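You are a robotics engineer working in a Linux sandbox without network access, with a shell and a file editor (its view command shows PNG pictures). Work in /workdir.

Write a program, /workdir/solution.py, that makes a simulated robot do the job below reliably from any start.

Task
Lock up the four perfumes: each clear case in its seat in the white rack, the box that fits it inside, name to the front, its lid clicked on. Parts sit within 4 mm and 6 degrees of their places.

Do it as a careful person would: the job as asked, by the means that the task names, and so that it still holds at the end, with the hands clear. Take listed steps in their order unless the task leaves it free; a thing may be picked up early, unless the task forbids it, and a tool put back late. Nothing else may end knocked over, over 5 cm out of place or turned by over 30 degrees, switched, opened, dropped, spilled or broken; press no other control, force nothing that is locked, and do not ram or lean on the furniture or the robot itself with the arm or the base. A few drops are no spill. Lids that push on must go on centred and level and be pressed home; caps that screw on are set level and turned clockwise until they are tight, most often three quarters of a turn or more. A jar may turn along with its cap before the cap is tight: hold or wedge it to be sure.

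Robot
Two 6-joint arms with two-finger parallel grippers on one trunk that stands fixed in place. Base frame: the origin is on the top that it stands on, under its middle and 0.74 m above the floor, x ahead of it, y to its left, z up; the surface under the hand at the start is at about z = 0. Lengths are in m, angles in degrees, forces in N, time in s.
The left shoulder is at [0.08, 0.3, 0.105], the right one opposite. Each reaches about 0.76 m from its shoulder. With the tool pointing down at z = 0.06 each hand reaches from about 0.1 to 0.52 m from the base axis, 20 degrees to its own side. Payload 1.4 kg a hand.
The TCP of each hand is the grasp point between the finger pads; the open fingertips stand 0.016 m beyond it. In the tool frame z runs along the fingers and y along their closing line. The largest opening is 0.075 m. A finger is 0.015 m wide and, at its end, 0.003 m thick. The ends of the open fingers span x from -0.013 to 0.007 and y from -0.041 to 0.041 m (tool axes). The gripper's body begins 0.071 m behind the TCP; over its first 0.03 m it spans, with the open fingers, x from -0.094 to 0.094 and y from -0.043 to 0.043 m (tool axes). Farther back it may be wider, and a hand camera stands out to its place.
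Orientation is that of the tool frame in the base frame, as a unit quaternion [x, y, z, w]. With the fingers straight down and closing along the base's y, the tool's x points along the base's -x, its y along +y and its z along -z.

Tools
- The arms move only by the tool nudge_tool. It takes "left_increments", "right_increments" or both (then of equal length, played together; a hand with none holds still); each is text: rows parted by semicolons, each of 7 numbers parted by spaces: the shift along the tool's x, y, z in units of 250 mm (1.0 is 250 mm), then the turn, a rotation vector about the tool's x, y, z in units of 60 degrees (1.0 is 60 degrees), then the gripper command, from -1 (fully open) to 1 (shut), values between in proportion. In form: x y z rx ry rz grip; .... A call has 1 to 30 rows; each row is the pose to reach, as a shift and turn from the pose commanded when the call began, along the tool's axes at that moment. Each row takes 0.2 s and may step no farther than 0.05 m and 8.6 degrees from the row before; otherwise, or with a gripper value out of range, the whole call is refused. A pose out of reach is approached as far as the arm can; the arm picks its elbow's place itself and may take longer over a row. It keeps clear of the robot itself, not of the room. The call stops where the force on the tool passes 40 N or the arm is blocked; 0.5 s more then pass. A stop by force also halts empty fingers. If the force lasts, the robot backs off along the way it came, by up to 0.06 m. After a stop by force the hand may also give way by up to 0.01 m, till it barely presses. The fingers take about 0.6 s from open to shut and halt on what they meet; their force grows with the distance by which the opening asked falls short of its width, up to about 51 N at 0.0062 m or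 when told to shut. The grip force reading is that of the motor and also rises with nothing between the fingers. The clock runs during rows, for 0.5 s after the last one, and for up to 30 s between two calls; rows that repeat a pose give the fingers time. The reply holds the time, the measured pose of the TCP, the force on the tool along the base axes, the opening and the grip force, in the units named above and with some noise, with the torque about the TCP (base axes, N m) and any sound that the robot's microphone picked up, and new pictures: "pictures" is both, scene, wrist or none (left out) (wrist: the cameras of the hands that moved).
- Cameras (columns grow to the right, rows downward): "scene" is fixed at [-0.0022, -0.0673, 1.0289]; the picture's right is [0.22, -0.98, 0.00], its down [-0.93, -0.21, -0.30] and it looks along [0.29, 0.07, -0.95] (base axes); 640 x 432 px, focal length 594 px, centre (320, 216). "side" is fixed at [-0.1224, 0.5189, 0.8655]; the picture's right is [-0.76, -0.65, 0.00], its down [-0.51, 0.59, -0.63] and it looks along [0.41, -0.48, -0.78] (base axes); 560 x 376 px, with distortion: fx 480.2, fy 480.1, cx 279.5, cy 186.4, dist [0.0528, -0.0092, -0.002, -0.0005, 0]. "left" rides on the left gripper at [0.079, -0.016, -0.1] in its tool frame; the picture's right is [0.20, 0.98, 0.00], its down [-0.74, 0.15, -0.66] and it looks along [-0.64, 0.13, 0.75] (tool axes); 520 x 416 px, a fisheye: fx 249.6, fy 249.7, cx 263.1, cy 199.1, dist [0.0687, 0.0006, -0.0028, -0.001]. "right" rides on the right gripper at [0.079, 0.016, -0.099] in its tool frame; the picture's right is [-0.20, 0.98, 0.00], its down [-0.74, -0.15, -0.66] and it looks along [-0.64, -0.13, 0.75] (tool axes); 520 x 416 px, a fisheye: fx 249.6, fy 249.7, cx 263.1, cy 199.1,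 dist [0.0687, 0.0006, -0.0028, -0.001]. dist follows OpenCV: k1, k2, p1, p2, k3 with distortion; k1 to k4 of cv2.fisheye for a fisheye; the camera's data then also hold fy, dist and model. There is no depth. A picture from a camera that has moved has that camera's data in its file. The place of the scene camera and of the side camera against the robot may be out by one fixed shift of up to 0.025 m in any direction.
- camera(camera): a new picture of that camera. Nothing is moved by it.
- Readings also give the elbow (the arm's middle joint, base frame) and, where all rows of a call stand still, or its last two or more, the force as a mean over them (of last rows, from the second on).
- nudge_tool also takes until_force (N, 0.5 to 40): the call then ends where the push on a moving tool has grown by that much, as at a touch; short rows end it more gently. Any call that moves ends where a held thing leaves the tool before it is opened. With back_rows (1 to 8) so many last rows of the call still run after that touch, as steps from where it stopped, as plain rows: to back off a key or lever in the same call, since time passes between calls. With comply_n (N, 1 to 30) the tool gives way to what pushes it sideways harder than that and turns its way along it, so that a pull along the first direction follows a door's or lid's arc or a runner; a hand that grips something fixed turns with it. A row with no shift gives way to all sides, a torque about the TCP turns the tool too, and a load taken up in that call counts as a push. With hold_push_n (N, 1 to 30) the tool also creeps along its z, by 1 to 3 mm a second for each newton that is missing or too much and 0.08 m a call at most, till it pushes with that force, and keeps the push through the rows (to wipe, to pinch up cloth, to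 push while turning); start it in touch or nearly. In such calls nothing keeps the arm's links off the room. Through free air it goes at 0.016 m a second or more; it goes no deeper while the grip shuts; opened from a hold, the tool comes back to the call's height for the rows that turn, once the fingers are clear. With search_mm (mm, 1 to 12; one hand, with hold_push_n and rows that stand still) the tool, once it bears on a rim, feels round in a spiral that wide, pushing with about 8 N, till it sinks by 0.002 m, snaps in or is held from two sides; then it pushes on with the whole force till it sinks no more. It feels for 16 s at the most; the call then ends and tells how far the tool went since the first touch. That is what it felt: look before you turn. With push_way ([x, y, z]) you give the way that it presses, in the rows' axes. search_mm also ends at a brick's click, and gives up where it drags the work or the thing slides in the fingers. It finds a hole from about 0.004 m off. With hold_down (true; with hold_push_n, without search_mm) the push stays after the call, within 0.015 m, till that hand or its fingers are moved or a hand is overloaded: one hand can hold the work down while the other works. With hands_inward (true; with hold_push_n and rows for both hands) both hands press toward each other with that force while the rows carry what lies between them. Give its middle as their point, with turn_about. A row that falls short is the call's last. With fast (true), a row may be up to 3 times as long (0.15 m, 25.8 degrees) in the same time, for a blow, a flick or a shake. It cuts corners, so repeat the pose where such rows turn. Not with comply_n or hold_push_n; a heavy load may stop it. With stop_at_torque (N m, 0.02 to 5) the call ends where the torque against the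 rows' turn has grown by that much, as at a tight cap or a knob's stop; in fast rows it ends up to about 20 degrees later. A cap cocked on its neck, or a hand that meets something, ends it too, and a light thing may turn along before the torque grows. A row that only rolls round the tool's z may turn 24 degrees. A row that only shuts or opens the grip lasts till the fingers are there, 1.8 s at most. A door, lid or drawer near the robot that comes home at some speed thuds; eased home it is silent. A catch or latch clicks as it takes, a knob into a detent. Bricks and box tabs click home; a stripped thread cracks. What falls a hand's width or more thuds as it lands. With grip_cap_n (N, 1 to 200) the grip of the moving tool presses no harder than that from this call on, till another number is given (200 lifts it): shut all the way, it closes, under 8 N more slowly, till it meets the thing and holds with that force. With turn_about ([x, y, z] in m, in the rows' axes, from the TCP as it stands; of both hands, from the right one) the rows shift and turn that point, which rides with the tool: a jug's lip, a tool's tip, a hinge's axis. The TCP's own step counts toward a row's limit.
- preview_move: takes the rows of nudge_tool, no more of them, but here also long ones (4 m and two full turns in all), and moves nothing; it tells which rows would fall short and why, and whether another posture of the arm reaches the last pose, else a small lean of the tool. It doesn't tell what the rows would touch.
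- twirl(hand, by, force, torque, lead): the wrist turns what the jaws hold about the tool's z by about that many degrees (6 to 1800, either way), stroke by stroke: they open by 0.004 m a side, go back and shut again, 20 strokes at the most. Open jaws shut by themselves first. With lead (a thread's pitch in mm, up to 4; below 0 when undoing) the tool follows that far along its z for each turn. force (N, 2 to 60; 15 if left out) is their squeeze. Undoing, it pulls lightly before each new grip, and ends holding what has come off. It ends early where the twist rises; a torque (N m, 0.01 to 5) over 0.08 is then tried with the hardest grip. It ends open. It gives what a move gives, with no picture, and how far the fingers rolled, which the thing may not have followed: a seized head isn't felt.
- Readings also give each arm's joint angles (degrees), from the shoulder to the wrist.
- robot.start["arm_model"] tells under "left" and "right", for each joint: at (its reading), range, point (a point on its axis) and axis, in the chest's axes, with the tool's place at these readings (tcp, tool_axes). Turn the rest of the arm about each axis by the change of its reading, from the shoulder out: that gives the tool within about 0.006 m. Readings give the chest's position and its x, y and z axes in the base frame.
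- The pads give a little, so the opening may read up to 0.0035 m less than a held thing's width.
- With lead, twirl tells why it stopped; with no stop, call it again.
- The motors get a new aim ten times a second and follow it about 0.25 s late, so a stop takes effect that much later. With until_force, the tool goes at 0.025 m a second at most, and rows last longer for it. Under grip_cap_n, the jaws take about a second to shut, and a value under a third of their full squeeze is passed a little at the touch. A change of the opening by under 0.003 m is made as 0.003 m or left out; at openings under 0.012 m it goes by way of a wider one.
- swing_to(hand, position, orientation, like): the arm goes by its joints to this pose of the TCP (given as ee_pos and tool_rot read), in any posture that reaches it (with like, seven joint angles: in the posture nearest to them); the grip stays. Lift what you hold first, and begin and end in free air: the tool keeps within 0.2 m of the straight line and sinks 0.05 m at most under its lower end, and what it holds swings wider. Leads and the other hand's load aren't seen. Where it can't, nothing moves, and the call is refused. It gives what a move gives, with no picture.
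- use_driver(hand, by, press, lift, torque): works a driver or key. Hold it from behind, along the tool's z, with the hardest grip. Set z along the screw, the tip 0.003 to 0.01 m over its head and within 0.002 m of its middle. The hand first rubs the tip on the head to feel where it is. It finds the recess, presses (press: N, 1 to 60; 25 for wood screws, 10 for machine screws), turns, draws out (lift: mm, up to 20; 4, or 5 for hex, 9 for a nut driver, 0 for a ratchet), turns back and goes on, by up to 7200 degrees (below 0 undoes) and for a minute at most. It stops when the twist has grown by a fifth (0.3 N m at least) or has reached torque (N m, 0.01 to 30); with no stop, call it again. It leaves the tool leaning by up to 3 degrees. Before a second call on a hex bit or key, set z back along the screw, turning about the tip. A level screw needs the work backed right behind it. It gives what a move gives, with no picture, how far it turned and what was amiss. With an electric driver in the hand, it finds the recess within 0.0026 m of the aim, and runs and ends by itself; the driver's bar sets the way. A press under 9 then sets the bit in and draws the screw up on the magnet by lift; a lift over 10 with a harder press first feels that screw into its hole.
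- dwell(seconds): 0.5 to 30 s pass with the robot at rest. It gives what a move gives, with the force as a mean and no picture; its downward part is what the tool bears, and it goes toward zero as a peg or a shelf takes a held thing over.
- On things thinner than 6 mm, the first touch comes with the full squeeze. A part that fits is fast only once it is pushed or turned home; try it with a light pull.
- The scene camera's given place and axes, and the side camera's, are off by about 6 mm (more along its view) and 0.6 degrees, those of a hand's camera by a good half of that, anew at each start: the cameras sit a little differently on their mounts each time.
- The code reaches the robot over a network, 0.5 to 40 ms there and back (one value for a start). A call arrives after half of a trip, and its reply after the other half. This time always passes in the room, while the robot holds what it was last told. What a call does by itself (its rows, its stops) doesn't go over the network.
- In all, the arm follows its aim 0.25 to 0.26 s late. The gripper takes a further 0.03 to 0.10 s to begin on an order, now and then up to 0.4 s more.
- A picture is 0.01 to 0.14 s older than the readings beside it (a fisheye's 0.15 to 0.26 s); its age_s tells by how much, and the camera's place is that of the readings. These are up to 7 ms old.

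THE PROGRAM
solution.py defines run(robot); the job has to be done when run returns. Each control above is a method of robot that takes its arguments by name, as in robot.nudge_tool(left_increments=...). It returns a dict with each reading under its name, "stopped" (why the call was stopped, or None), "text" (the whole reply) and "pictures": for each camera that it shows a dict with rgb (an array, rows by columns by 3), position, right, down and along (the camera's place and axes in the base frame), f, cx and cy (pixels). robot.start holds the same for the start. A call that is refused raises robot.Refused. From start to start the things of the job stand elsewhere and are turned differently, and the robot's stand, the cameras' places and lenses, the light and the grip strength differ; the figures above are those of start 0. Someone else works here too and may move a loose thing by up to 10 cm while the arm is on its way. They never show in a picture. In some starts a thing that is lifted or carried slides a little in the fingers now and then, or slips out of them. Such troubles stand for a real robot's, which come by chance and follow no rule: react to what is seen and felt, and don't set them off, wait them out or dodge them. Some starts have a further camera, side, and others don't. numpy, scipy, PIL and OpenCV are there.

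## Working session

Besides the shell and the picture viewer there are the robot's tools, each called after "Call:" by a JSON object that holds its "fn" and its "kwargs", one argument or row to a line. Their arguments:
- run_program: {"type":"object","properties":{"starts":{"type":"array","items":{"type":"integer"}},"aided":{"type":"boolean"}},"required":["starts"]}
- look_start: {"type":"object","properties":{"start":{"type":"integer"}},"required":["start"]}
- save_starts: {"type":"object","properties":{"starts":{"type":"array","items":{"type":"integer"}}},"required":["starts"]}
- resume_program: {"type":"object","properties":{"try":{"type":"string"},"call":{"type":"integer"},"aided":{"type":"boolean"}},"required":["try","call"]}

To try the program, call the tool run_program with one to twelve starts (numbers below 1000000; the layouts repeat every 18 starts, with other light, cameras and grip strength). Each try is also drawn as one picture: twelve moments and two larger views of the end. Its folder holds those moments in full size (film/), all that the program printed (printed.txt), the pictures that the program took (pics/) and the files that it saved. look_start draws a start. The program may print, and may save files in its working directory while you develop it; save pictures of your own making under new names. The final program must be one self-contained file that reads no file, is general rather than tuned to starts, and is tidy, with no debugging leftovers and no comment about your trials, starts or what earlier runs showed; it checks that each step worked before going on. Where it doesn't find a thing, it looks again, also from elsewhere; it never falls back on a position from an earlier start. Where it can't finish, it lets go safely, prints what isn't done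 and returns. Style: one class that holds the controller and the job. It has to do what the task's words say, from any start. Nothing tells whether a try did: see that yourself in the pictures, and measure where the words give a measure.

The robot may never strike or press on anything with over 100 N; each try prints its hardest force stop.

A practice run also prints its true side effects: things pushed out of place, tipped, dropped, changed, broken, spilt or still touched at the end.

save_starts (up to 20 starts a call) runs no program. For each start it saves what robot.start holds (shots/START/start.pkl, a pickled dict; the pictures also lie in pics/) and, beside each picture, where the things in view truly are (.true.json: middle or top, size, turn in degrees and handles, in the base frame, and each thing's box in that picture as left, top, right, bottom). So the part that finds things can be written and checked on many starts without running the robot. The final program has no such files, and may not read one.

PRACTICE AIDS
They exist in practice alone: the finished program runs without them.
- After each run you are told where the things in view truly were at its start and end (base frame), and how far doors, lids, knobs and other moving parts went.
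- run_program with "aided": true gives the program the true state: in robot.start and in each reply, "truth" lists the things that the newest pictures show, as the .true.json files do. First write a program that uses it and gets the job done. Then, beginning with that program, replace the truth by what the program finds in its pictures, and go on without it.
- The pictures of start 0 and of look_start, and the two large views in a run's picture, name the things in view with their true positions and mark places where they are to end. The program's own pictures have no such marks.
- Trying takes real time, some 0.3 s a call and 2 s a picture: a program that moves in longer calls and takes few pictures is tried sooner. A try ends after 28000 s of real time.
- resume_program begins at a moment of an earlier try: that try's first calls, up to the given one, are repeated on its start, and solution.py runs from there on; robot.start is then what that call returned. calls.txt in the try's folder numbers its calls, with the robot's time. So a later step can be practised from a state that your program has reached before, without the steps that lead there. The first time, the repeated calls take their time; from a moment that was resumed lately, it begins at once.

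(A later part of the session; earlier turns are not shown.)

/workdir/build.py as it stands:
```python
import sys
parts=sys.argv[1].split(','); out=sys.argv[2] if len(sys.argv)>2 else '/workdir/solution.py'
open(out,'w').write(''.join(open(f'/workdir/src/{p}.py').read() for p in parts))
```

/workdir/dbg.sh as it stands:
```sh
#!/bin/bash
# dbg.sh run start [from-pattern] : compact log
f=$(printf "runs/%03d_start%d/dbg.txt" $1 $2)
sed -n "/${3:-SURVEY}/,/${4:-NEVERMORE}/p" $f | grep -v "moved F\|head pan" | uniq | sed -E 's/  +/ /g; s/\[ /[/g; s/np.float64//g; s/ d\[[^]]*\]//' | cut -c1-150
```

```bash
cd /workdir; cat src/p4.py
```

```text
    # ------------------------------------------------------------------ moving

    def send(self, hand, aims, passed=(), **options):
        """Plays aims for the joints, a row for each, with more rows where a step is too long.

        passed lists the readings at which joints turn back on the way.
        """
        arm, rows = self.arms[hand], []
        aims = np.clip(aims, LOW, HIGH)
        for a, b in zip([arm.aim, *aims], aims):
            step = to_twist(inv(chain(hand, a)[-1]) @ chain(hand, b)[-1])
            count = int(max(np.linalg.norm(step[:3]) / 0.04, np.linalg.norm(step[3:]) / (7 * DEG))) + 1
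            rows += list(np.linspace(a, b, count + 1)[1:])
        for part in (np.array(rows[k:k + 30]) for k in range(0, len(rows), 30)):
            steps = inv(chain(hand, arm.aim)[-1]) @ chain(hand, part)[-1]
            text = ';'.join(' '.join(f'{v:.6f}' for v in (*(to_twist(T) / spread(0.25, 60)), arm.grip)) for T in steps)
            self.reply = self.robot.nudge_tool(**{hand + '_increments': text}, **options)
            self.snapped |= any(sound in str(self.reply.get('heard')) for sound in ('snap', 'click'))
            stopped, reached = self.reply['stopped'], self.readings(hand)
            short = stopped or 'out of reach' in self.reply['text']
            arm.aim, arm.adrift = (reached, True) if short else (part[-1], arm.adrift)
            slipped = arm.held and self.reply[hand + '_grip_width'] < arm.opening - 0.008
            if stopped or slipped:
                break
        self.arm_moved(hand, [reached] if stopped else [*passed, reached])
        if slipped:
            thing, arm.held = self.things[arm.held], None
            self.attach(thing.name, None)
            thing.found, thing.fallen = False, True
            raise Trouble('it slipped out of the fingers')
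        if stopped or 'meet the other arm' in self.reply['text']:
            raise Trouble(stopped or 'the other arm is in the way')

    def follow(self, hand, path, pace=0.1, halt=True):
        """Moves along a path of readings. Each joint's aim leads by what its friction holds back."""
        arm, aims = self.arms[hand], []
        lead = arm.aim - arm.q
        for a, b in zip([arm.q, *path], path):
            lead = np.where(np.abs(b - a) > 0.05 * DEG, np.sign(b - a) * BAND, lead)
            shares = np.linspace(0, 1, int(np.abs(b - a).max() / pace) + 2 + halt)[1:, None]
            aims += list(a + (b - a) * ((1 - np.cos(np.pi * shares)) / 2 if halt else shares) + lead)
        self.send(hand, aims + aims[-1:] * 2 + [path[-1]], path[:-1])

    def travel(self, hand, end):
        """Goes to the readings end on a free path."""
        arm = self.arms[hand]
        if np.abs(end - arm.q).max() > 1.5 * DEG:
            self.follow(hand, self.route(hand, end)[1:])
        if arm.adrift:
            self.attempt(self.anchor, hand)

    def anchor(self, hand):
        """Sets the aim outright, as it is only known roughly after a move that ended short."""
        arm = self.arms[hand]
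        tool = chain(hand, arm.aim)[-1]
        self.reply = self.robot.swing_to(hand=hand, position=tool[:3, 3].tolist(), like=np.insert(arm.aim / DEG, 2, 0).tolist(),
                                         orientation=Rotation.from_matrix(tool[:3, :3]).as_quat().tolist())
        self.arm_moved(hand, [self.readings(hand)])
        arm.adrift = False

    def glide(self, hand, *poses, step=0.01):
        """Moves the tool in straight lines through these poses."""
        way = [self.pose(hand)]
        for pose in poses:
            start = way[-1]
            twist = to_twist(inv(start) @ pose)
            count = int(max(np.linalg.norm(twist[:3]), 0.2 * np.linalg.norm(twist[3:])) / step) + 1
            way += [start @ from_twist(twist * share) for share in np.linspace(0, 1, count + 1)[1:]]
        sides = np.sign(np.diff(self.hand_joints(hand, np.array(way)), axis=0))
        self.follow(hand, np.clip(self.hand_joints(hand, np.array(way[1:]), sides), LOW, HIGH), halt=False)

    def set_opening(self, hand, opening, **options):
        """Sets the fingers and returns how far apart they are."""
        arm = self.arms[hand]
        arm.grip = 1 - 2 * opening / OPEN
        self.send(hand, [arm.aim] * 3, **options)
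        arm.opening = self.reply[hand + '_grip_width']
        return arm.opening

    def creep(self, hand, end, way):
        """Sets some joints finely: they draw back, then come slowly in the given way (1, -1, or 0 to stay)."""
        arm = self.arms[hand]
        end, row = np.where(way != 0, end, arm.aim), ((way > 0).astype(int), np.arange(6))
        last, back = end + way * arm.lead[row], 1.5 * DEG * way
        self.send(hand, [end - back - way * BAND] * 3 + list(np.linspace(last - back, last, 7)[1:]) + [last] * 2 + [end],
                  [np.where(way != 0, end, arm.q) - back])
        arm.lead[row] -= 0.4 * way * np.clip(arm.q - end, -0.5 * DEG, 0.5 * DEG)

    def landing(self, hand, carried, target, q=None):
        """How an upright frame that the hand carries would meet its target if the shoulder alone lowered it.

        Returns its error there, how each joint changes that error, and the readings there.
        """
        q = np.array(self.arms[hand].q if q is None else q)
        for _ in range(3):
            error = to_twist(inv(target) @ self.hand_pose(hand, q) @ carried)
            J = adjoint(inv(self.mean[hand, 'mount'] @ carried)) @ jacobian(hand, q + self.mean[hand, 'zero'])
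            q[1] -= error[2] / J[2, 1]
        return error, J, q

    def lower(self, hand, carried, target, pace=0.006):
        """Brings a carried frame to its target's height with the shoulder alone. Returns how far above it then is."""
        self.follow(hand, [self.landing(hand, carried, target)[2]], pace, halt=False)
        return (inv(target) @ self.pose(hand) @ carried)[2, 3]

    def settle(self, hand, carried, target, gap, levers, tolerance):
        """Trims the joints till a carried frame hangs over its target. Returns how far off it was at first.

        The levers tell how much each of its six errors counts.
        """
        arm, levers = self.arms[hand], np.array(levers)
        subsets = (np.arange(1, 64)[:, None] >> np.arange(6) & 1).astype(bool)
        misses = []
        for tries in range(8):
            error, J, down = self.landing(hand, carried, target)
            height = (arm.q - down)[1] * J[2, 1]
            misses.append(np.hypot(np.linalg.norm(error * levers), max(0, gap - height - 0.004)))
            if misses[-1] < tolerance * (1 + tries / 10):
                break
            residual = np.r_[error * levers, 0.06 * (height - gap)]
            A = np.vstack([(J - np.outer(J[:, 1], J[2]) / J[2, 1]) * levers[:, None], 0.06 * J[2]])
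            options = []
            for moving in subsets:
                B = A * moving
                step = -np.linalg.solve(B.T @ B + 0.004 ** 2 * np.eye(6), B.T @ residual)
                cost = np.sum((residual + B @ step) ** 2) + np.sum((B * SCATTER) ** 2) + 1e-9 * moving.sum()
                options.append((cost + max(0, gap - 0.003 - height - J[2] @ step), moving, step))
            _, moving, step = min(options, key=lambda o: o[0])
            way = np.where(np.abs(J[2]) > 0.1, -np.sign(J[2]), np.where(arm.side < 0, -1, 1)) * moving
            self.creep(hand, arm.q + step + self.mean[hand, 'play'] * (way - arm.side), way)
        return misses[0]

    def push(self, hand, point, force):
        """Presses on a point of the table's frame with this force, by loading each joint with its share."""
        arm, tool = self.arms[hand], self.pose(hand)
        start, q = arm.aim, arm.q
        wrench = np.r_[force @ tool[:3, :3], np.cross(point - tool[:3, 3], force) @ tool[:3, :3]]
        load = jacobian(hand, q + self.mean[hand, 'zero']).T @ wrench / STIFFNESS
        last = q + load + np.clip(load / 2, -BAND, BAND)
        self.send(hand, list(np.linspace(start, last, 9)[1:]) + [last] * 2)
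        self.send(hand, list(np.linspace(last, arm.q, 4)[1:]))
```

```bash
cd /workdir; cat src/p5.py
```

```text
    # ------------------------------------------------------------------ looking

    def look(self, hand, thing):
        """Takes a picture and tells whether the thing shows near where it is expected.

        Other things that are plainly gone from their places on the table count as lost.
        """
        self.loosen(thing.name, self.slack(thing) / 10)
        picture = self.picture(hand)
        for name, fit in self.track(picture, [thing.name]).items():
            other = self.things[name]
            if other.parent is None and other.setbacks < 2 and fit is not None and fit.count >= 50 and fit.quality < 0.3:
                other.found = False
        return thing.name in picture.used

    def lost(self):
        return [t for t in self.things.values() if not t.found and t.setbacks < PATIENCE]

    def watch(self, hand, thing):
        """Looks at a thing before working with it, and breaks off if something is amiss."""
        if not self.look(hand, thing):
            thing.found, thing.bad_grip = (True, True) if thing.parent in SIDE else (False, False)
            raise Trouble('it is not where it should be')
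        if self.lost():
            raise Trouble(f'the {self.lost()[0].name} has been moved')

    def face(self, point, wish):
        """Turns a camera on a point, from a direction that costs little by wish. Returns its hand."""
        for hand, arm in self.arms.items():
            if arm.held:
                self.travel(hand, PARK)
        hand, q = self.viewpoint(point, wish)
        self.travel(OTHER[hand], PARK)
        self.travel(hand, q)
        return hand

    def bearing(self, hand, point):
        """The direction from a point to the hand's camera."""
        return unit((self.pose(hand) @ self.arms[hand].camera)[:3, 3] - point)

    def assist(self, thing):
        """Brings the free hand's camera to where it looks at the held thing across the other camera's view."""
        point = self.pose(thing.name)[:3, 3] - [0, 0, 0.025]
        own = unit(self.bearing(thing.parent, point)[:2])
        self.travel(*self.viewpoint(point, lambda way: 3 * np.abs(way[:, :2] @ own) + 4 * way[:, 2]))

    def survey(self, jitter):
        """Looks over the table with both hands."""
        pictures = []
        for hand in SIDE:
            self.follow(hand, [joints_for(hand, shift(-0.01, 0, 0.06) @ self.pose(hand) @ turn(1, -10 * DEG)), PARK])
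        for hand in SIDE:
            taken = []
            for q in SURVEY + self.random.uniform(-jitter, jitter, SURVEY.shape) * [1, 0, 0, 1, 1, 2]:
                self.follow(hand, [q])
                taken.append(self.picture(hand))
            self.follow(hand, [PARK])
            pictures += [taken[k] for k in (4, 2, 3, 5, 1, 0)]
        self.read_survey(pictures)

    def search(self, thing):
        """Looks for a lost thing from more and more places, round where it was last."""
        thing.setbacks += 1
        for hand, arm in self.arms.items():
            self.travel(hand, raised(arm.q, 0.5))
            if arm.held is None and arm.opening < OPEN - 0.005:
                self.set_opening(hand, OPEN)
        x, y = np.clip(self.pose(thing.name)[:2, 3], (0.15, -0.45), (0.55, 0.45))
        pictures, directions = [], [np.zeros(3)]
        for radius in (0.15, 0.22, 0.3, 0.45):
            area = (max(x - radius, 0.03), min(x + radius, 0.7), max(y - radius, -0.62), min(y + radius, 0.62))
            for angle in self.random.uniform(0, 6.3) + np.arange(3) * 120 * DEG:
                point = np.array([x, y, 0.02]) + (radius - 0.15) * np.array([np.cos(angle), np.sin(angle), 0])
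                point = np.clip(point, (0.15, -0.45, 0), (0.55, 0.45, 1))
                hand = self.face(point, lambda way: sameness(way, directions))
                pictures.append(self.picture(hand))
                directions.append(self.bearing(hand, point))
                self.track(pictures[-1])
            if self.find_lost(thing, pictures, area):
                break
        else:
            thing.setbacks += 3
            raise Trouble(f'the {thing.name} is not to be found')
        if thing.kind in SIZES:
            self.inspect(thing)
            self.clutter = max(self.clutter, self.pose(thing.name)[1, 3] + 0.06)
            thing.done = thing.kind != 'lid' and self.in_place(thing)
            if thing.done:
                self.attach(thing.name, self.goal(thing)[0])

    def inspect(self, thing):
        """Looks at the marked faces of a thing till it is sure which way round it is."""
        directions = [np.zeros(3)]
        while self.orient(thing) < 1 and len(directions) < 5:
            pose = self.pose(thing.name) @ shift(0, 0, thing.size[2] / 2)
            normal = pose[:3, 1 if thing.kind == 'box' else 2]
            hand = self.face(pose[:3, 3], lambda way: sameness(way, directions) - 5 * np.abs(way @ normal))
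            self.track(self.picture(hand), [thing.name])
            directions.append(self.bearing(hand, pose[:3, 3]))

    def in_place(self, thing):
        """Whether a thing has gone all the way in; the walls round it then hold it to its place."""
        parent, pose, _ = self.goal(thing)
        top = shift(0, 0, thing.size[2])
        errors = [to_twist(inv(self.pose(parent) @ pose @ turn(2, half * np.pi) @ top) @ self.pose(thing.name) @ top)
                  for half in ((0,) if thing.kind == 'box' else (0, 1))]
        return (np.abs(errors) < spread([0.01, 0.01, 0.005], [7, 7, 15])).all(1).any()

    def recheck(self, thing):
        """Looks from several sides at a thing that should be in its place. If it isn't, it is loose or lost.

        A box that is askew shows that its case has been tipped.
        """
        top, directions, seen = (self.pose(thing.name) @ [0, 0, thing.size[2], 1])[:3], [np.zeros(3)], False
        case = self.things[f'{SETS[thing.index]} case']
        self.loosen(case.name, spread(0.003, 4))
        thing.setbacks += 0.5
        while not seen and len(directions) < 4:
            hand = self.face(top, lambda way: sameness(way, directions))
            thing.found = True
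            thing.found = seen = self.look(hand, thing)
            directions.append(self.bearing(hand, top))
        thing.done = seen and self.in_place(thing)
        case.done &= self.in_place(case)
        for part in (thing, case):
            if not part.done:
                self.attach(part.name, None)

    # ------------------------------------------------------------------ the job

    def pick(self, thing, step):
        """Grips a thing and lifts it. Tells whether it did; a thing that stands otherwise needs a new plan."""
        hand, arm, expected = step.hand, self.arms[step.hand], self.pose(thing.name)
        blocks, stations = self.obstacles(hand, [thing.name]), self.stations(step.tool, 0)
        openings = np.minimum(step.width + np.array([0.03, 0.024, 0.018, 0.012]), OPEN)
        self.set_opening(hand, next((o for o in openings if self.clearance(hand, stations, o, blocks).min() > 0.006), openings[-1]))
        self.travel(hand, self.hand_joints(hand, stations[1]))
        self.watch(hand, thing)
        self.orient(thing)
        if np.linalg.norm(to_twist(inv(expected) @ self.pose(thing.name)) / spread(0.012, 10)) > 1:
            return False
        hold, opening = inv(expected) @ step.tool @ shift(0, -arm.centre, 0), arm.opening
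        if opening - step.width < 0.01:
            self.straddle(hand, thing, hold)
        else:
            self.glide(hand, self.pose(thing.name) @ hold @ shift(0, 0, -0.035), self.pose(thing.name) @ hold, step=0.007)
        if not -0.0035 < self.set_opening(hand, 0, grip_cap_n=GRIP[thing.kind]) - step.width < 0.006:
            thing.found = False
            self.set_opening(hand, opening)
            self.glide(hand, self.pose(hand) @ shift(0, 0, -0.045))
            raise Trouble('the grip missed')
        self.take(hand, thing)
        self.glide(hand, shift(0, 0, 0.03) @ self.pose(hand))
        arm.opening = self.reply[hand + '_grip_width']
        closing = np.abs(self.mean[thing.name] @ thing.sides)[:, 1, :3].argmax(1)
        misfit = np.abs(thing.size[closing] - SQUASH - arm.opening)
        thing.marks -= 20 * (misfit > misfit.min())
        thing.bad_grip = misfit.min() > 0.002
        self.orient(thing)
        if self.look(hand, thing):
            arm.centre += 0.6 * ((self.mean[thing.name] @ [0, 0, thing.size[2] / 2, 1])[1] - arm.centre)
        return True

    def straddle(self, hand, thing, hold):
        """Lowers the open fingers round a thing that barely fits between them, to the pose hold in its frame."""
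        grip = self.pose(thing.name) @ hold
        level = inv(grip) @ shift(*grip[:3, 3]) @ turn(2, np.arctan2(-grip[0, 1], grip[1, 1]))

        def target(height):
            return self.pose(thing.name) @ hold @ level @ shift(0, 0, height)

        self.glide(hand, shift(0, 0, 0.032) @ grip)
        for trim in range(3):
            self.watch(hand, thing)
            if self.settle(hand, level, target(0.018), 0.012, (0.2, 1, 0, 0.02, 0.005, 0.02), 0.0004) < 0.0006 and trim:
                break
        lag = self.lower(hand, level, target(0.009))
        if lag > 0.009 or self.lower(hand, level, target(-lag)) > lag + 0.006:
            self.lower(hand, level, target(0.035), pace=0.015)
            raise Trouble('the fingers do not pass')

    def take(self, hand, thing):
        """Notes that the fingers have shut on a thing, which squares and centres it between them."""
        self.attach(thing.name, hand)
        self.arms[hand].held = thing.name
        pose = self.mean[thing.name]
        axis = pose[:3, np.abs(pose[1, :3]).argmax()]
        pose = from_twist(np.r_[0, 0, 0, np.cross(axis, [0, np.sign(axis[1]), 0])]) @ pose
        self.mean[thing.name] = shift(0, self.arms[hand].centre - (pose @ [0, 0, thing.size[2] / 2, 1])[1], 0) @ pose
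        self.loosen(thing.name, adjoint(inv(pose)) * spread([0.001, 0.002, 0.001], [1, 0.7, 1]))

    def release(self, hand, thing, parent, pose):
        """Lets go of a thing that will then have this pose in its parent's frame, and draws back."""
        arm = self.arms[hand]
        arm.held = None
        self.reset(thing.name, parent, pose, np.zeros(6))
        self.loosen(thing.name, self.slack(thing))
        self.set_opening(hand, min(arm.opening + 0.013, OPEN))
        self.glide(hand, self.pose(hand) @ shift(0, 0, -0.045))

    def put_down(self, hand, thing, stand):
        """Sets the held thing down on the table."""
        self.travel(hand, self.hand_joints(hand, shift(0, 0, 0.03) @ stand @ inv(self.mean[thing.name])))
        self.look(hand, thing)
        if self.lost():
            raise Trouble(f'the {self.lost()[0].name} has been moved')
        tool = stand @ inv(self.mean[thing.name])
        self.glide(hand, shift(0, 0, 0.01) @ tool, shift(0, 0, -0.003) @ tool, step=0.005)
        thing.fallen = stand[2, 2] < 0.9
        self.release(hand, thing, None, stand)

    def insert(self, hand, thing, half):
        """Puts the held thing in its place and checks that it is there."""
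        arm, (parent, pose, depth) = self.arms[hand], self.goal(thing)
        pose = pose @ turn(2, half * np.pi)
        entry = LID_OVERLAP if thing.kind == 'lid' else depth
        gap, tolerance, levers = depth - entry + 0.01, TOLERANCE[thing.kind], (1, 1, 0, 0.015, 0.015, thing.size[0] / 2)

        def target(height):
            return self.pose(parent) @ shift(0, 0, height) @ pose

        def tool(height):
            return target(height) @ inv(self.mean[thing.name])

        def height():
            return (inv(target(0)) @ self.pose(thing.name))[2, 3]

        def hover(rise):
            return self.landing(hand, self.mean[thing.name], target(entry + gap + rise), self.hand_joints(hand, tool(entry)))[2]

        def press(force):
            self.push(hand, self.pose(thing.name)[:3, 3], np.array([0, 0, -force]))

        def enter(hop, helped):
            """Lines the thing up, a hop aside, and lowers it. Tells whether it went in."""
            aside = shift(*(hop @ unit(self.mean[thing.name][:2, :2])), 0)
            for trim in range(3):
                self.watch(hand, thing)
                if helped:
                    self.look(OTHER[hand], thing)
                if trim == 0:
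                    self.follow(hand, [hover(0)], pace=0.02)
                if self.settle(hand, self.mean[thing.name], target(entry) @ aside, gap, levers, tolerance) < 2 * tolerance and trim:
                    break
            self.lower(hand, self.mean[thing.name], target(entry - 0.009))
            if height() > entry - 0.0035:
                press(8)
                self.look(OTHER[hand] if helped else hand, thing)
            if height() < entry - 0.0035:
                return True
            self.lower(hand, self.mean[thing.name], target(entry + gap + 0.005), pace=0.015)
            self.loosen(parent, self.slack(self.things[parent]) / 3)
            return False

        def seat():
            """Takes the thing that has entered all the way home. A box is let go where the fingers reach the rim."""
            if thing.kind == 'lid':
                for force in (8, 16, 24, 31):
                    press(force)
                    if self.snapped:
                        return
                raise Trouble('it does not click')
            fingers = apply(inv(self.mean[thing.name]), self.hand_points(arm.opening)[:, :3])
            rest = max(depth + 0.006 - fingers[:, 2].min(), -0.001)
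            self.glide(hand, tool(rest), step=0.008 if thing.kind == 'box' else 0.003)
            if height() > rest + 0.004:
                press(8)
            if height() > rest + 0.005:
                raise Trouble('it sticks')

        self.snapped = False
        self.travel(hand, hover(0.012))
        try:
            helped = False
            for tries, hop in enumerate(HOPS):
                if not helped and (tries or thing.kind == 'lid' or thing.setbacks > 1):
                    self.loosen(parent, self.slack(self.things[parent]) / 2)
                    helped = self.attempt(self.assist, thing)
                if enter(np.array(hop), helped):
                    break
            else:
                thing.bad_grip, self.things[parent].found = True, False
                raise Trouble('it does not go in')
            self.attempt(self.travel, OTHER[hand], PARK)
            seat()
        except Trouble:
            if arm.held is None or not (thing.kind == 'lid' and self.snapped):
                if arm.held and height() < depth + 0.008:
                    self.glide(hand, tool(depth + 0.02), step=0.005)
                raise
        thing.done = thing.kind == 'lid'
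        self.release(hand, thing, parent, pose)
        if thing.kind == 'box':
            self.loosen(parent, self.slack(self.things[parent]))
        if not thing.done:
            thing.found = thing.done = self.look(hand, thing) and self.in_place(thing)

    def handle(self, thing):
        """Brings a thing to its place, or to where it can be gripped better."""
        if self.lost():
            return (self.recheck if self.lost()[0].parent else self.search)(self.lost()[0])
        thing.setbacks += 0.5
        if thing.parent not in SIDE:
            self.inspect(thing)
            step = self.plan(thing)
            thing.stand = step.stand
            self.travel(OTHER[step.hand], PARK)
            if not self.pick(thing, step):
                return
        thing.bad_grip |= thing.setbacks > PATIENCE or not self.due(thing)
        step = self.plan(thing)
        self.travel(OTHER[step.hand], PARK)
        if step.stand is None:
            self.insert(step.hand, thing, step.half)
        else:
            self.put_down(step.hand, thing, step.stand)

    def due(self, thing):
        """Whether the parts of its set that come before a thing are in their places."""
        kinds = list(SIZES)
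        return all(self.things[f'{SETS[thing.index]} {kind}'].done for kind in kinds[:kinds.index(thing.kind)])

    def next_thing(self):
        """The thing to work on: one in a hand, else cases, then boxes, then lids. What gives trouble waits."""
        names = [f'{name} case' for name in SETS[::-1]] + [f'{name} {kind}' for kind in ('box', 'lid') for name in SETS]
        things = [self.things[name] for name in names]
        for thing in things:
            if thing.parent in SIDE:
                return thing if thing.setbacks < PATIENCE + 5 else None
        ready = [t for t in things if not t.done and t.setbacks < PATIENCE and self.due(t)]
        return min(ready, key=lambda t: t.setbacks // 4, default=None)

    def attempt(self, step, *arguments):
        """Runs a step and tells whether it went without trouble."""
        try:
            step(*arguments)
            return True
        except (Trouble, self.robot.Refused, ValueError) as trouble:
            print(f"{getattr(arguments[0], 'name', step.__name__)}: {trouble}")
            return False

    def run(self):
        if any(self.attempt(self.survey, jitter * DEG) for jitter in (0, 6, 10)):
            while thing := self.next_thing():
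                if not self.attempt(self.handle, thing):
                    thing.setbacks += 0.5
        for hand in SIDE:
            self.attempt(self.travel, hand, PARK)
        for thing in self.things.values():
            if thing.kind in SIZES and not thing.done:
                print(f'Not done: the {thing.name} is not in its place.')


def run(robot):
    PerfumeLocker(robot).run()
```

Call:
{"fn": "resume_program", "kwargs": {
  "try": "020_start110",
  "call": 256,
  "aided": true
}}

```text
start 110: the program ran to its end; ended at 959 s after 177 calls; force stops 0; side effects: none; picture: runs/021_start110/film.png
truly, at the start (base frame, m): perfume rack middle [0.412, -0.052, 0.011], turned -89.0 degrees; tall security case middle [0.339, 0.332, 0.054], turned -86.0 degrees; perfume box middle [0.489, -0.3, 0.059], turned 157.0 degrees; slim security case middle [0.429, 0.212, 0.046], turned 107.0 degrees; perfume box middle [0.283, -0.367, 0.051], turned -62.0 degrees; broad security case middle [0.478, 0.301, 0.038], turned -98.0 degrees; perfume box middle [0.361, -0.295, 0.043], turned 75.0 degrees; squat security case middle [0.354, 0.2, 0.03], turned -95.0 degrees; perfume box middle [0.363, -0.434, 0.035], turned -124.0 degrees; tall case lid middle [0.229, -0.102, 0.015], turned -95.0 degrees; slim case lid middle [0.271, 0.066, 0.015], turned -123.0 degrees; broad case lid middle [0.303, -0.197, 0.015], turned -122.0 degrees; squat case lid middle [0.246, 0.177, 0.015], turned 62.0 degrees; buff tester bottle middle [0.43, 0.44, 0.037], turned -99.0 degrees; bottle pump middle [0.33, 0.453, 0.052], turned -90.0 degrees; pump holder middle [0.33, 0.485, 0.028], turned -90.0 degrees
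truly, at the end (base frame, m): perfume rack middle [0.412, -0.052, 0.011], turned -89.0 degrees; tall security case middle [0.41, 0.091, 0.062], turned -89.0 degrees; perfume box middle [0.408, 0.093, 0.071], turned -89.0 degrees; slim security case middle [0.411, 0.013, 0.054], turned 91.0 degrees; perfume box middle [0.412, 0.014, 0.063], turned -88.0 degrees; broad security case middle [0.412, -0.077, 0.046], turned 90.0 degrees; perfume box middle [0.413, -0.077, 0.055], turned -90.0 degrees; squat security case middle [0.413, -0.178, 0.038], turned -89.0 degrees; perfume box middle [0.413, -0.178, 0.047], turned -88.0 degrees; tall case lid middle [0.41, 0.091, 0.124], turned -90.0 degrees; slim case lid middle [0.411, 0.013, 0.108], turned -88.0 degrees; broad case lid middle [0.412, -0.077, 0.092], turned -91.0 degrees; squat case lid middle [0.413, -0.178, 0.076], turned 91.0 degrees; bottle pump middle [0.33, 0.453, 0.052], turned -90.0 degrees; bottle pump middle [0.33, 0.517, 0.052], turned -90.0 degrees; pump holder middle [0.33, 0.485, 0.028], turned -90.0 degrees
calls 433 pics 114 sim 960 real 612 cpu 17
```

```bash
cd /workdir; cat runs/021_start110/printed.txt | head -30; ./dbg.sh 021 110 | head -60
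```

```text
calls 433 pics 114 sim 960 real 612 cpu 17
```

View /workdir/runs/021_start110/film.png

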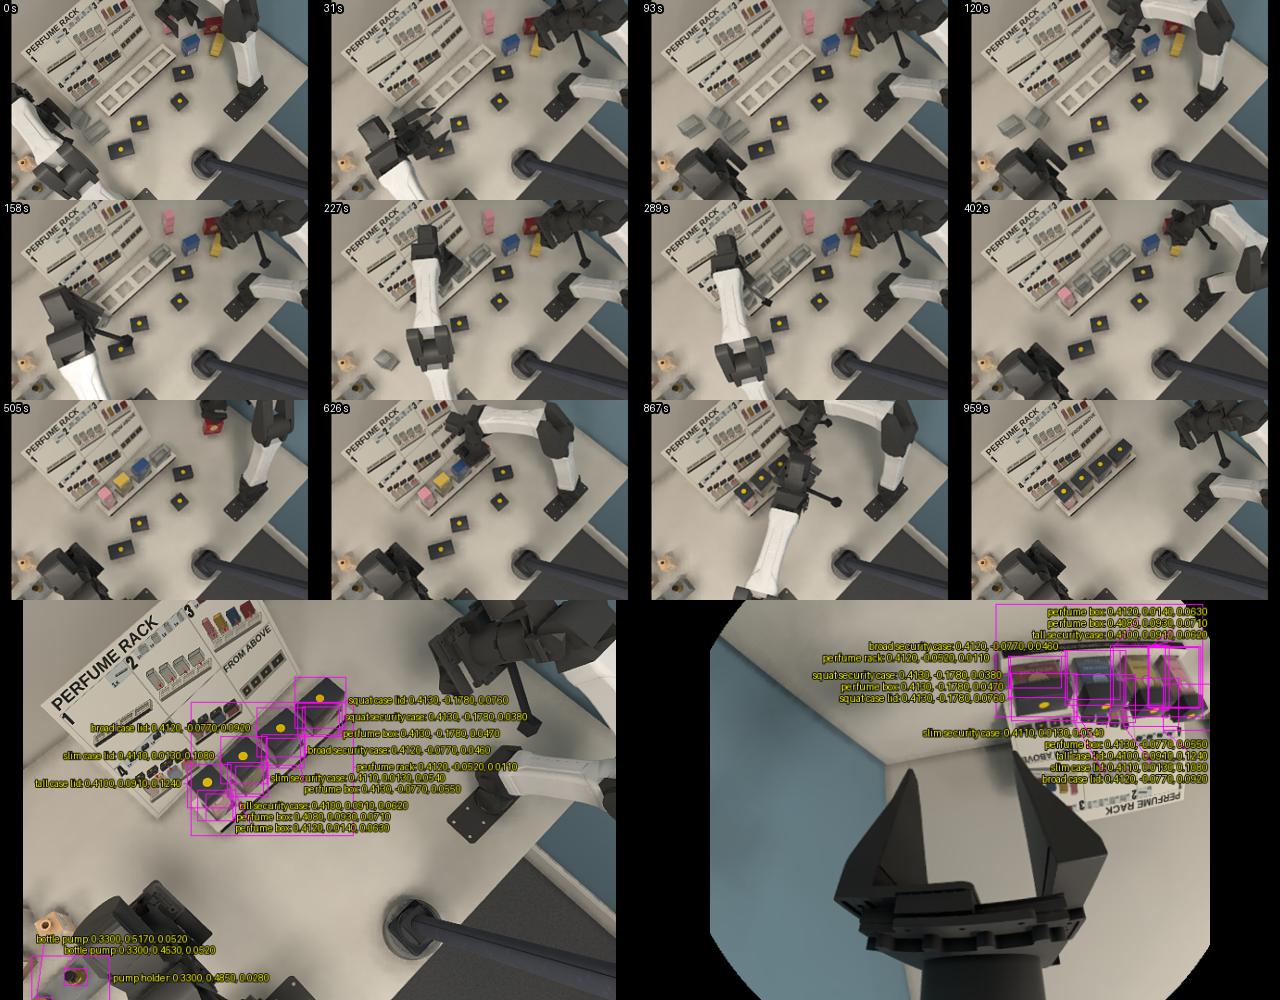

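```bash
cd /workdir; cat dbg.sh; cat src/dev2.py; ls runs/021_start110 | head -40; head -c 3000 runs/021_start110/dbg.txt
```

```text
#!/bin/bash
# dbg.sh run start [from-pattern] : compact log
f=$(printf "runs/%03d_start%d/dbg.txt" $1 $2)
sed -n "/${3:-SURVEY}/,/${4:-NEVERMORE}/p" $f | grep -v "moved F\|head pan" | uniq | sed -E 's/  +/ /g; s/\[ /[/g; s/np.float64//g; s/ d\[[^]]*\]//' | cut -c1-150

import os as _os
np.set_printoptions(precision=1,suppress=True,linewidth=200)
TRUTH={}; MM=spread(.001,1)
def _wrap(name,before=None,after=None):
    fn=getattr(PerfumeLocker,name,None)
    if fn is None: return
    def w(s,*a,**k):
        if before: before(s,*a,**k)
        r=fn(s,*a,**k)
        if after: after(s,r,*a,**k)
        return r
    setattr(PerfumeLocker,name,w)
def _sn(n): return n[:2]+n.split()[-1][0] if ' ' in n else n[:4]
_OUT=[]
def _say(s,*a): print('[%d %.0fs]'%(s.robot.n,s.reply['t']),*a,file=_OUT[0],flush=True)
def _state(s): return {k:v for k,v in s.__dict__.items() if k not in('robot','survey') and k[0]!='_'}
def _ck(s,*a,**k): _pk.dump((s.robot.pics,_state(s),TRUTH),open('ck_%d.pkl'%s.robot.n,'wb'))
_wrap('handle',before=_ck)
def _pl(s,o,t):
    g=inv(s.mean[t.name]) if t.parent in SIDE else inv(s.pose(t.name))@o.tool
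    if t.parent not in SIDE or (o.stand is None)!=(t.stand is None) or o.stand is not None and not np.allclose(o.stand,t.stand):
        _say(s,'PLAN' if t.parent not in SIDE else ' REPLAN',t.name,o.hand,'w%d t%d half%d'%(o.width*1000,round(np.arctan2(-g[2,0],-g[2,2])/DEG),o.half),'at',s.pose(t.name)[:3,3]*1000,'up%.1f'%s.pose(t.name)[2,2],'' if o.stand is None else 'stand %s up%.0f'%(o.stand[:2,3]*1000,o.stand[2,2]))
_wrap('plan',after=_pl)
_wrap('search',before=lambda s,t:_say(s,'SEARCH',t.name,s.pose(t.name)[:3,3]*1000),after=lambda s,r,t:_say(s,' FOUND',t.name,(s.pose(t.name)@[0,0,t.size[2]/2,1])[:3]*1000,'up%.1f'%s.pose(t.name)[2,2],'done',t.done,'TRUE',TRUTH.get(t.name,{}).get('centre'),TRUTH.get(t.name,{}).get('tilt')))
_wrap('lower',after=lambda s,r,h,*a,**k:s.arms[h].held or _say(s,' lower short %.1f'%(r*1000),'F',np.array(s.reply[h+'_force'])))
_wrap('recheck',after=lambda s,r,t:_say(s,' RECHECK',t.name,t.found,t.done))
_wrap('face',after=lambda s,h,*a:_say(s,' view',s.robot.pics+1,h,(s.pose(h)@s.arms[h].camera)[:3,3]*1000))
_wrap('survey',after=lambda s,r,j:_say(s,'SURVEY missing',[t.name for t in s.lost()],'marks',[round(s.orient(t),1) for t in s.things.values() if t.kind=='box']))
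def _tb(s,p,slack=()):
    s._before={n:s.relative(p.hand,n)[0] for n,t in s.things.items() if t.found}
    TRUTH.update(tmap(s.robot.last.get('truth',[])))
    if slack and 'inner' not in p.cues:
        d=_state(s); d['things']={n:SimpleNamespace(**{k:v for k,v in t.__dict__.items() if k!='outline'}) for n,t in s.things.items()}; d.pop('reply')
        with open('states.pkl','ab') as f: _pk.dump((s.robot.pics,s.robot.n,d,slack),f)
def _true(s,n):
    t=s.things[n]; par,pose,depth=s.goal(t); TRUTH.update(tmap(s.robot.last.get('truth',[])))
    if n not in TRUTH or par not in TRUTH: return ''
    a,b=TRUTH[n],TRUTH[par]; R=turn(2,-b['yaw']*DEG)[:3,:3]
    if par!='rack' and R[1,0]<0: R=turn(2,np.pi)[:3,:3]@R
    v=R@(np.array(a['centre'])-b['centre'])+[0,0,(s.things[par].size[2]-t.size[2])/2]-pose[:3,3]
    if np.abs(v[:2]).max()>.03: return ''
    P=s.pose(par); P=P@turn(2,np.pi) if P[1,0]>0 else P
    e=(inv(P@pose)@s.pose(n)@shift(0,0,t.size[2]/2))[:3,3]-[0,0,t.size[2]/2]
    return ' EST%s TRUE%s y%d t%d/%d'%(e*1000,v*1000,(a['yaw']-b['yaw']+90)%180-90,a['tilt'],b['tilt'])
def _ta(s,fits,p,slack=()):
    if not slack: return
    out=' '.join('%s%s:%d/%d'%('*' if n in slack else '',_sn(n),f.quality*100,f.count)+('' if n in p.used else '!') for n,f in fits.items() if f is not None and (n in slack or n=='rack' or f.quality<.4 and f.count>40 or any(s.things[m].index==s.things[n].index and s.things[n].kind=='case' for m in slack)))
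    for n in slack:
        out+=' d%s'%(to_twist(inv(s._before[n])@s.relative(p.hand,n)[0])/MM)
        if s.things[n].kind in SIZES: out+=_true(s,n)
    _say(s,' pic',s.robot.pics,p.hand[0],out)
_wrap('track',_tb,_ta)
_wrap('set_opening',after=lambda s,r,h,o,**k:o==0 and _say(s,' grip %.1f f%.1f centre %.1f'%(r*1000,s.reply[h+'_finger_force'],s.arms[h].centre*1000)))
def _sb(s,h,c,target,*a): s._e0=s.landing(h,c,target)[0]/MM; s._n0=s.robot.n
def _sa(s,r,h,c,target,*a):
    e,J,q=s.landing(h,c,target); _say(s,' settle',s._e0[:2],'->',(e/MM)[[0,1,3,4,5]],'n',s.robot.n-s._n0,'h %.1f'%((s.arms[h].q-q)[1]*J[2,1]*1000))
_wrap('settle',_sb,_sa)
def _rel(s,h):
    n=s.arms[h].held
    if not n: return ''
    par,pose,depth=s.goal(s.things[n]); T=inv(s.pose(par)@pose)@s.pose(n)
    if T[0,0]<0: T=turn(2,np.pi)@T
    return to_twist(T)/MM
def _fa(s,r,h,path,pace=.1,halt=True):
    if not halt and s.arms[h].held and abs(_rel(s,h)[:2]).max()<30: _say(s,' moved F',np.array(s.reply[h+'_force']),'rel',_rel(s,h))
_wrap('follow',after=_fa)
_wrap('push',after=lambda s,r,h,pt,f:_say(s,' push',f,'rel',_rel(s,h),'clicked',s.snapped))
def _sda(s,r,h,*a,**k):
    extra=[l for l in s.reply['text'].split('\n') if not l.startswith(('t:','left_','right_','chest','left joints','right joints','stops so','head pan'))]
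    if extra: _say(s,' NOTE',extra)
_wrap('send',after=_sda)
def _att(s,step,*a):
    try: step(*a); return True
    except (Trouble,s.robot.Refused,np.linalg.LinAlgError) as e:
        _say(s,'TROUBLE',getattr(a[0],'name',''),repr(e)[:150]); print('T',s.robot.n,getattr(a[0],'name',''),str(e)[:50]); return False
PerfumeLocker.attempt=_att
def run(robot):
    _OUT.append(open('dbg.txt','w')); t0=_tm.time(); rec=Rec(robot); P=PerfumeLocker(rec); TRUTH.update(tmap(robot.start.get('truth',[])))
    try:
        if robot.start.get('t',1)>0:
            path=open('/workdir/resume.txt').read().strip(); rec.pics,d,T=_pk.load(open(path,'rb')); rec.n=int(path.split('_')[-1][:-4]); TRUTH.update(T)
            for n,t in d['things'].items(): t.outline=P.things[n].outline
            P.__dict__.update(d); P.survey=lambda j:None
        P.run()
    finally: print('calls',rec.n,'pics',rec.pics,'sim %.0f real %.0f cpu %.0f'%(P.reply['t'],_tm.time()-t0,_tm.process_time()))
calls.txt
ck_256.pkl
ck_258.pkl
ck_281.pkl
ck_286.pkl
ck_310.pkl
ck_340.pkl
ck_364.pkl
dbg.txt
film
film.png
log.pkl
pics
printed.txt
solution.py
states.pkl
[257 587s]  view 69 right [ 328.5 -311.3  220.4]
[258 587s]  pic 69 r rack:86/66 sqc:67/40! *sqb:97/45 d[-3.6  2.7  7.9  0.9  8.8 -0.5] EST[ 0.4 -0.2 -0. ] TRUE[2. 1. 0.] y1 t11/11
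[258 587s]  RECHECK squat box True True
[258 587s] PLAN squat case right w43 t10 half1 at [ 401.1 -178.    15.5] up1.0 
[261 591s]  pic 70 r rack:91/83 *sqc:67/79 d[ 0.4  2.9 -0.6  0.6 -0.6  0.6] EST[ 0.6 -0.4  7.1] TRUE[-0.5 -0.2  7. ] y-2 t11/0
[263 596s]  grip 42.5 f28.8 centre -2.2
[264 598s]  moved F [ 2.4  0.3 -1.7] rel [ 0.8  4.9 29.6  1.  -8.7 -0.6]
[265 598s]  pic 71 r rack:67/68 *sqc:87/71 d[ 2.2  2.1 -2.3  1.  -1.1  0.4] EST[ 1.2 -6.2 26.1] TRUE[ 2.4 -7.2 27. ] y-1 t10/0
[267 600s]  pic 72 r rack:67/40! *sqc:78/69 d[-0.6  0.6  1.8  0.1 -0.4 -0.3] EST[ 1.2 -0.9 29.9] TRUE[ 1.5 -1.2 30. ] y-1 t3/0
[271 611s]  settle [-2.8  1.8] -> [ 0.1 -0.3 -0.2 -0.7 -0.5] n 3 h 10.2
[272 611s]  pic 73 r rack:74/39 *sqc:80/71 d[ 0.2 -0.  -0.8  0.1  0.1  0.4] EST[-0.7  1.6 23.4] TRUE[ 0.6  1.8 24. ] y-1 t3/0
[276 623s]  settle [ 0.5 -0.7] -> [ 0.3 -0.2 -0.1 -0.7 -0.6] n 4 h 9.5
[277 626s]  moved F [ 0.7  0.6 -0.5] rel [ 0.2  1.1  3.8  1.2 -0.2 -0.6]
[278 628s]  moved F [3.5 0.7 2. ] rel [ 0.2  1.1 -1.   0.4 -0.2 -0.2]
[281 631s]  pic 74 r rack:84/84 *sqc:54/57! d[-1.5  1.9  0.2  0.1 -0.1  0.1] EST[ 1.5 -1.2 -0. ] TRUE[ 0.5 -1.2  0. ] y-1 t0/0
[282 633s]  view 75 right [ 335.7 -274.3  256.2]
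[283 633s]  pic 75 r rack:66/45! *sqc:42/54! d[-1.3  1.5  0.5  0.4  0.2 -0. ] EST[ 2.4 -2.2  0.4] TRUE[ 0.5 -1.2  0. ] y-1 t0/0
[285 644s]  view 76 left [319.6 -13.7 222.4]
[286 644s]  pic 76 l rack:65/29! *sqc:80/42 d[ 1.2 -4.3 -0.5 -1.1  0.1  0.4] EST[ 1.   0.6 -0.5] TRUE[ 0.5 -1.2  0. ] y-1 t0/0
[286 644s]  RECHECK squat case True True
[286 644s] PLAN tall lid left w49 t25 half0 at [ 214.4 -105.9    0. ] up1.0 
[289 650s]  pic 77 l rack:91/92 *tal:100/96 d[-1.3 -0.6  0.8  0.   0.2 -0.5]
[291 654s]  grip 48.6 f34.0 centre 1.8
[293 656s]  pic 78 l rack:89/102 *tal:100/52 d[ 0.2  0.5 -0.2  0.3 -0.6  0.5]
[296 666s]  pic 79 l rack:89/28 tac:87/70 *tal:100/52 d[-0.1 -0.  -0.1 -0.1  0.2  0.1] EST[ 0.8 -4.7 40.8] TRUE[-0.1 -6.  41. ] y-1 t6/0
[297 666s]  pic 80 r rack:93/211 tac:76/71 *tal:100/52 d[-0.2 -0.7 -0.8 -0.   0.1 -0.7] EST[ 0.6 -4.8 40.8] TRUE[-0.1 -6.  41. ] y-1 t6/0
[300 674s]  settle [2.4 2. ] -> [ 0.4 -0.1 -0.2 -0.1 -0.4] n 2 h 23.1
[301 674s]  pic 81 l rack:91/36 tac:92/63 *tal:86/52 d[ 0.  -0.   0.  -0.   0.   0.1] EST[-0.6 -2.3 29.7] TRUE[-1.1 -4.  30. ] y-2 t4/0
[302 674s]  pic 82 r rack:91/214 tac:67/73 *tal:78/51 d[ 0.2 -0.3  0.1  0.2 -0.2 -0.4] EST[-0.8 -2.4 29.8] TRUE[-1.1 -4.  30. ] y-2 t4/0
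[302 674s]  settle [ 0.  -0.2] -> [ 0.  -0.2 -0.  -0.3 -0.3] n 0 h 23.4
[303 679s]  moved F [-4.3  1.5 -1.3] rel [-0.5 -1.   0.3  0.6 -0.5 -0.4]
[306 687s]  push [ 0  0 -8] rel [-1.2 -0.5  0.3  0.6 -0.5 -0.4] clicked False
[307 689s]  NOTE ['heard: snap']
[308 690s]  push [  0   0 -16] rel [-0.9 -0.7 -0.9  0.7 -0.7 -0.4] clicked True
[310 694s] PLAN slim lid right w49 t25 half0 at [25
```

```bash
cd /workdir; rm -rf src_v4; cp -r src src_v4; python3 build.py p0,p1,p2,p2b,p3,p4,p5; wc solution.py; python3 -c "import solution; print('ok')"; grep -n "open(\|truth\|pickle" solution.py; cat t44.py | head -40
```

```text
 1675 11512 93326 solution.py
ok
# box releases: opening reached, box/case truth after opening and after drawing back
from ts import *
import glob,re
for d in sorted(glob.glob(sys.argv[1])):
    run,st=int(d[5:8]),int(d.split('start')[1]); L=plog(run,st); TR={}; hist=[]
    for i,(nm,kw,r) in enumerate(L):
        TR.update(tmap(r.get('truth',[]))); hist.append(dict(TR))
    g={h:-1 for h in SIDE}
    for i,(nm,kw,r) in enumerate(L):
        if nm!='nudge_tool': continue
        h='left' if 'left_increments' in kw else 'right'; grip=float(kw[h+'_increments'].split()[-1])
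        if g[h]==1 and grip<1:
            A,B,C=hist[i-1],hist[i],hist[i+1]; tcp=np.array(r[h+'_ee_pos'])
            for s in SETS:
                b,c=s+' box',s+' case'
                if b in A and c in A and np.linalg.norm(np.subtract(A[b]['centre'],A[c]['centre'])[:2])<.01 and np.linalg.norm(tcp[:2]-A[b]['centre'][:2])<.035 and A[b]['centre'][2]-A[c]['centre'][2]>.011:
                    z=lambda X:(X[b]['centre'][2]-A[c]['centre'][2])*1000-9
                    flag=z(B)>1.5 or C[c]['tilt']>0 or abs((1-grip)*37.5-r[h+'_grip_width']*1000)>1.5
                    if flag or len(sys.argv)>2: print(run,st,i,s,'ask %.1f got %.1f f%.1f'%((1-grip)*37.5,r[h+'_grip_width']*1000,r[h+'_finger_force']),'z %.0f %.0f %.0f'%(z(A),z(B),z(C)),'tilt',B[c]['tilt'],C[c]['tilt'],'!'*flag)
        g[h]=grip
```

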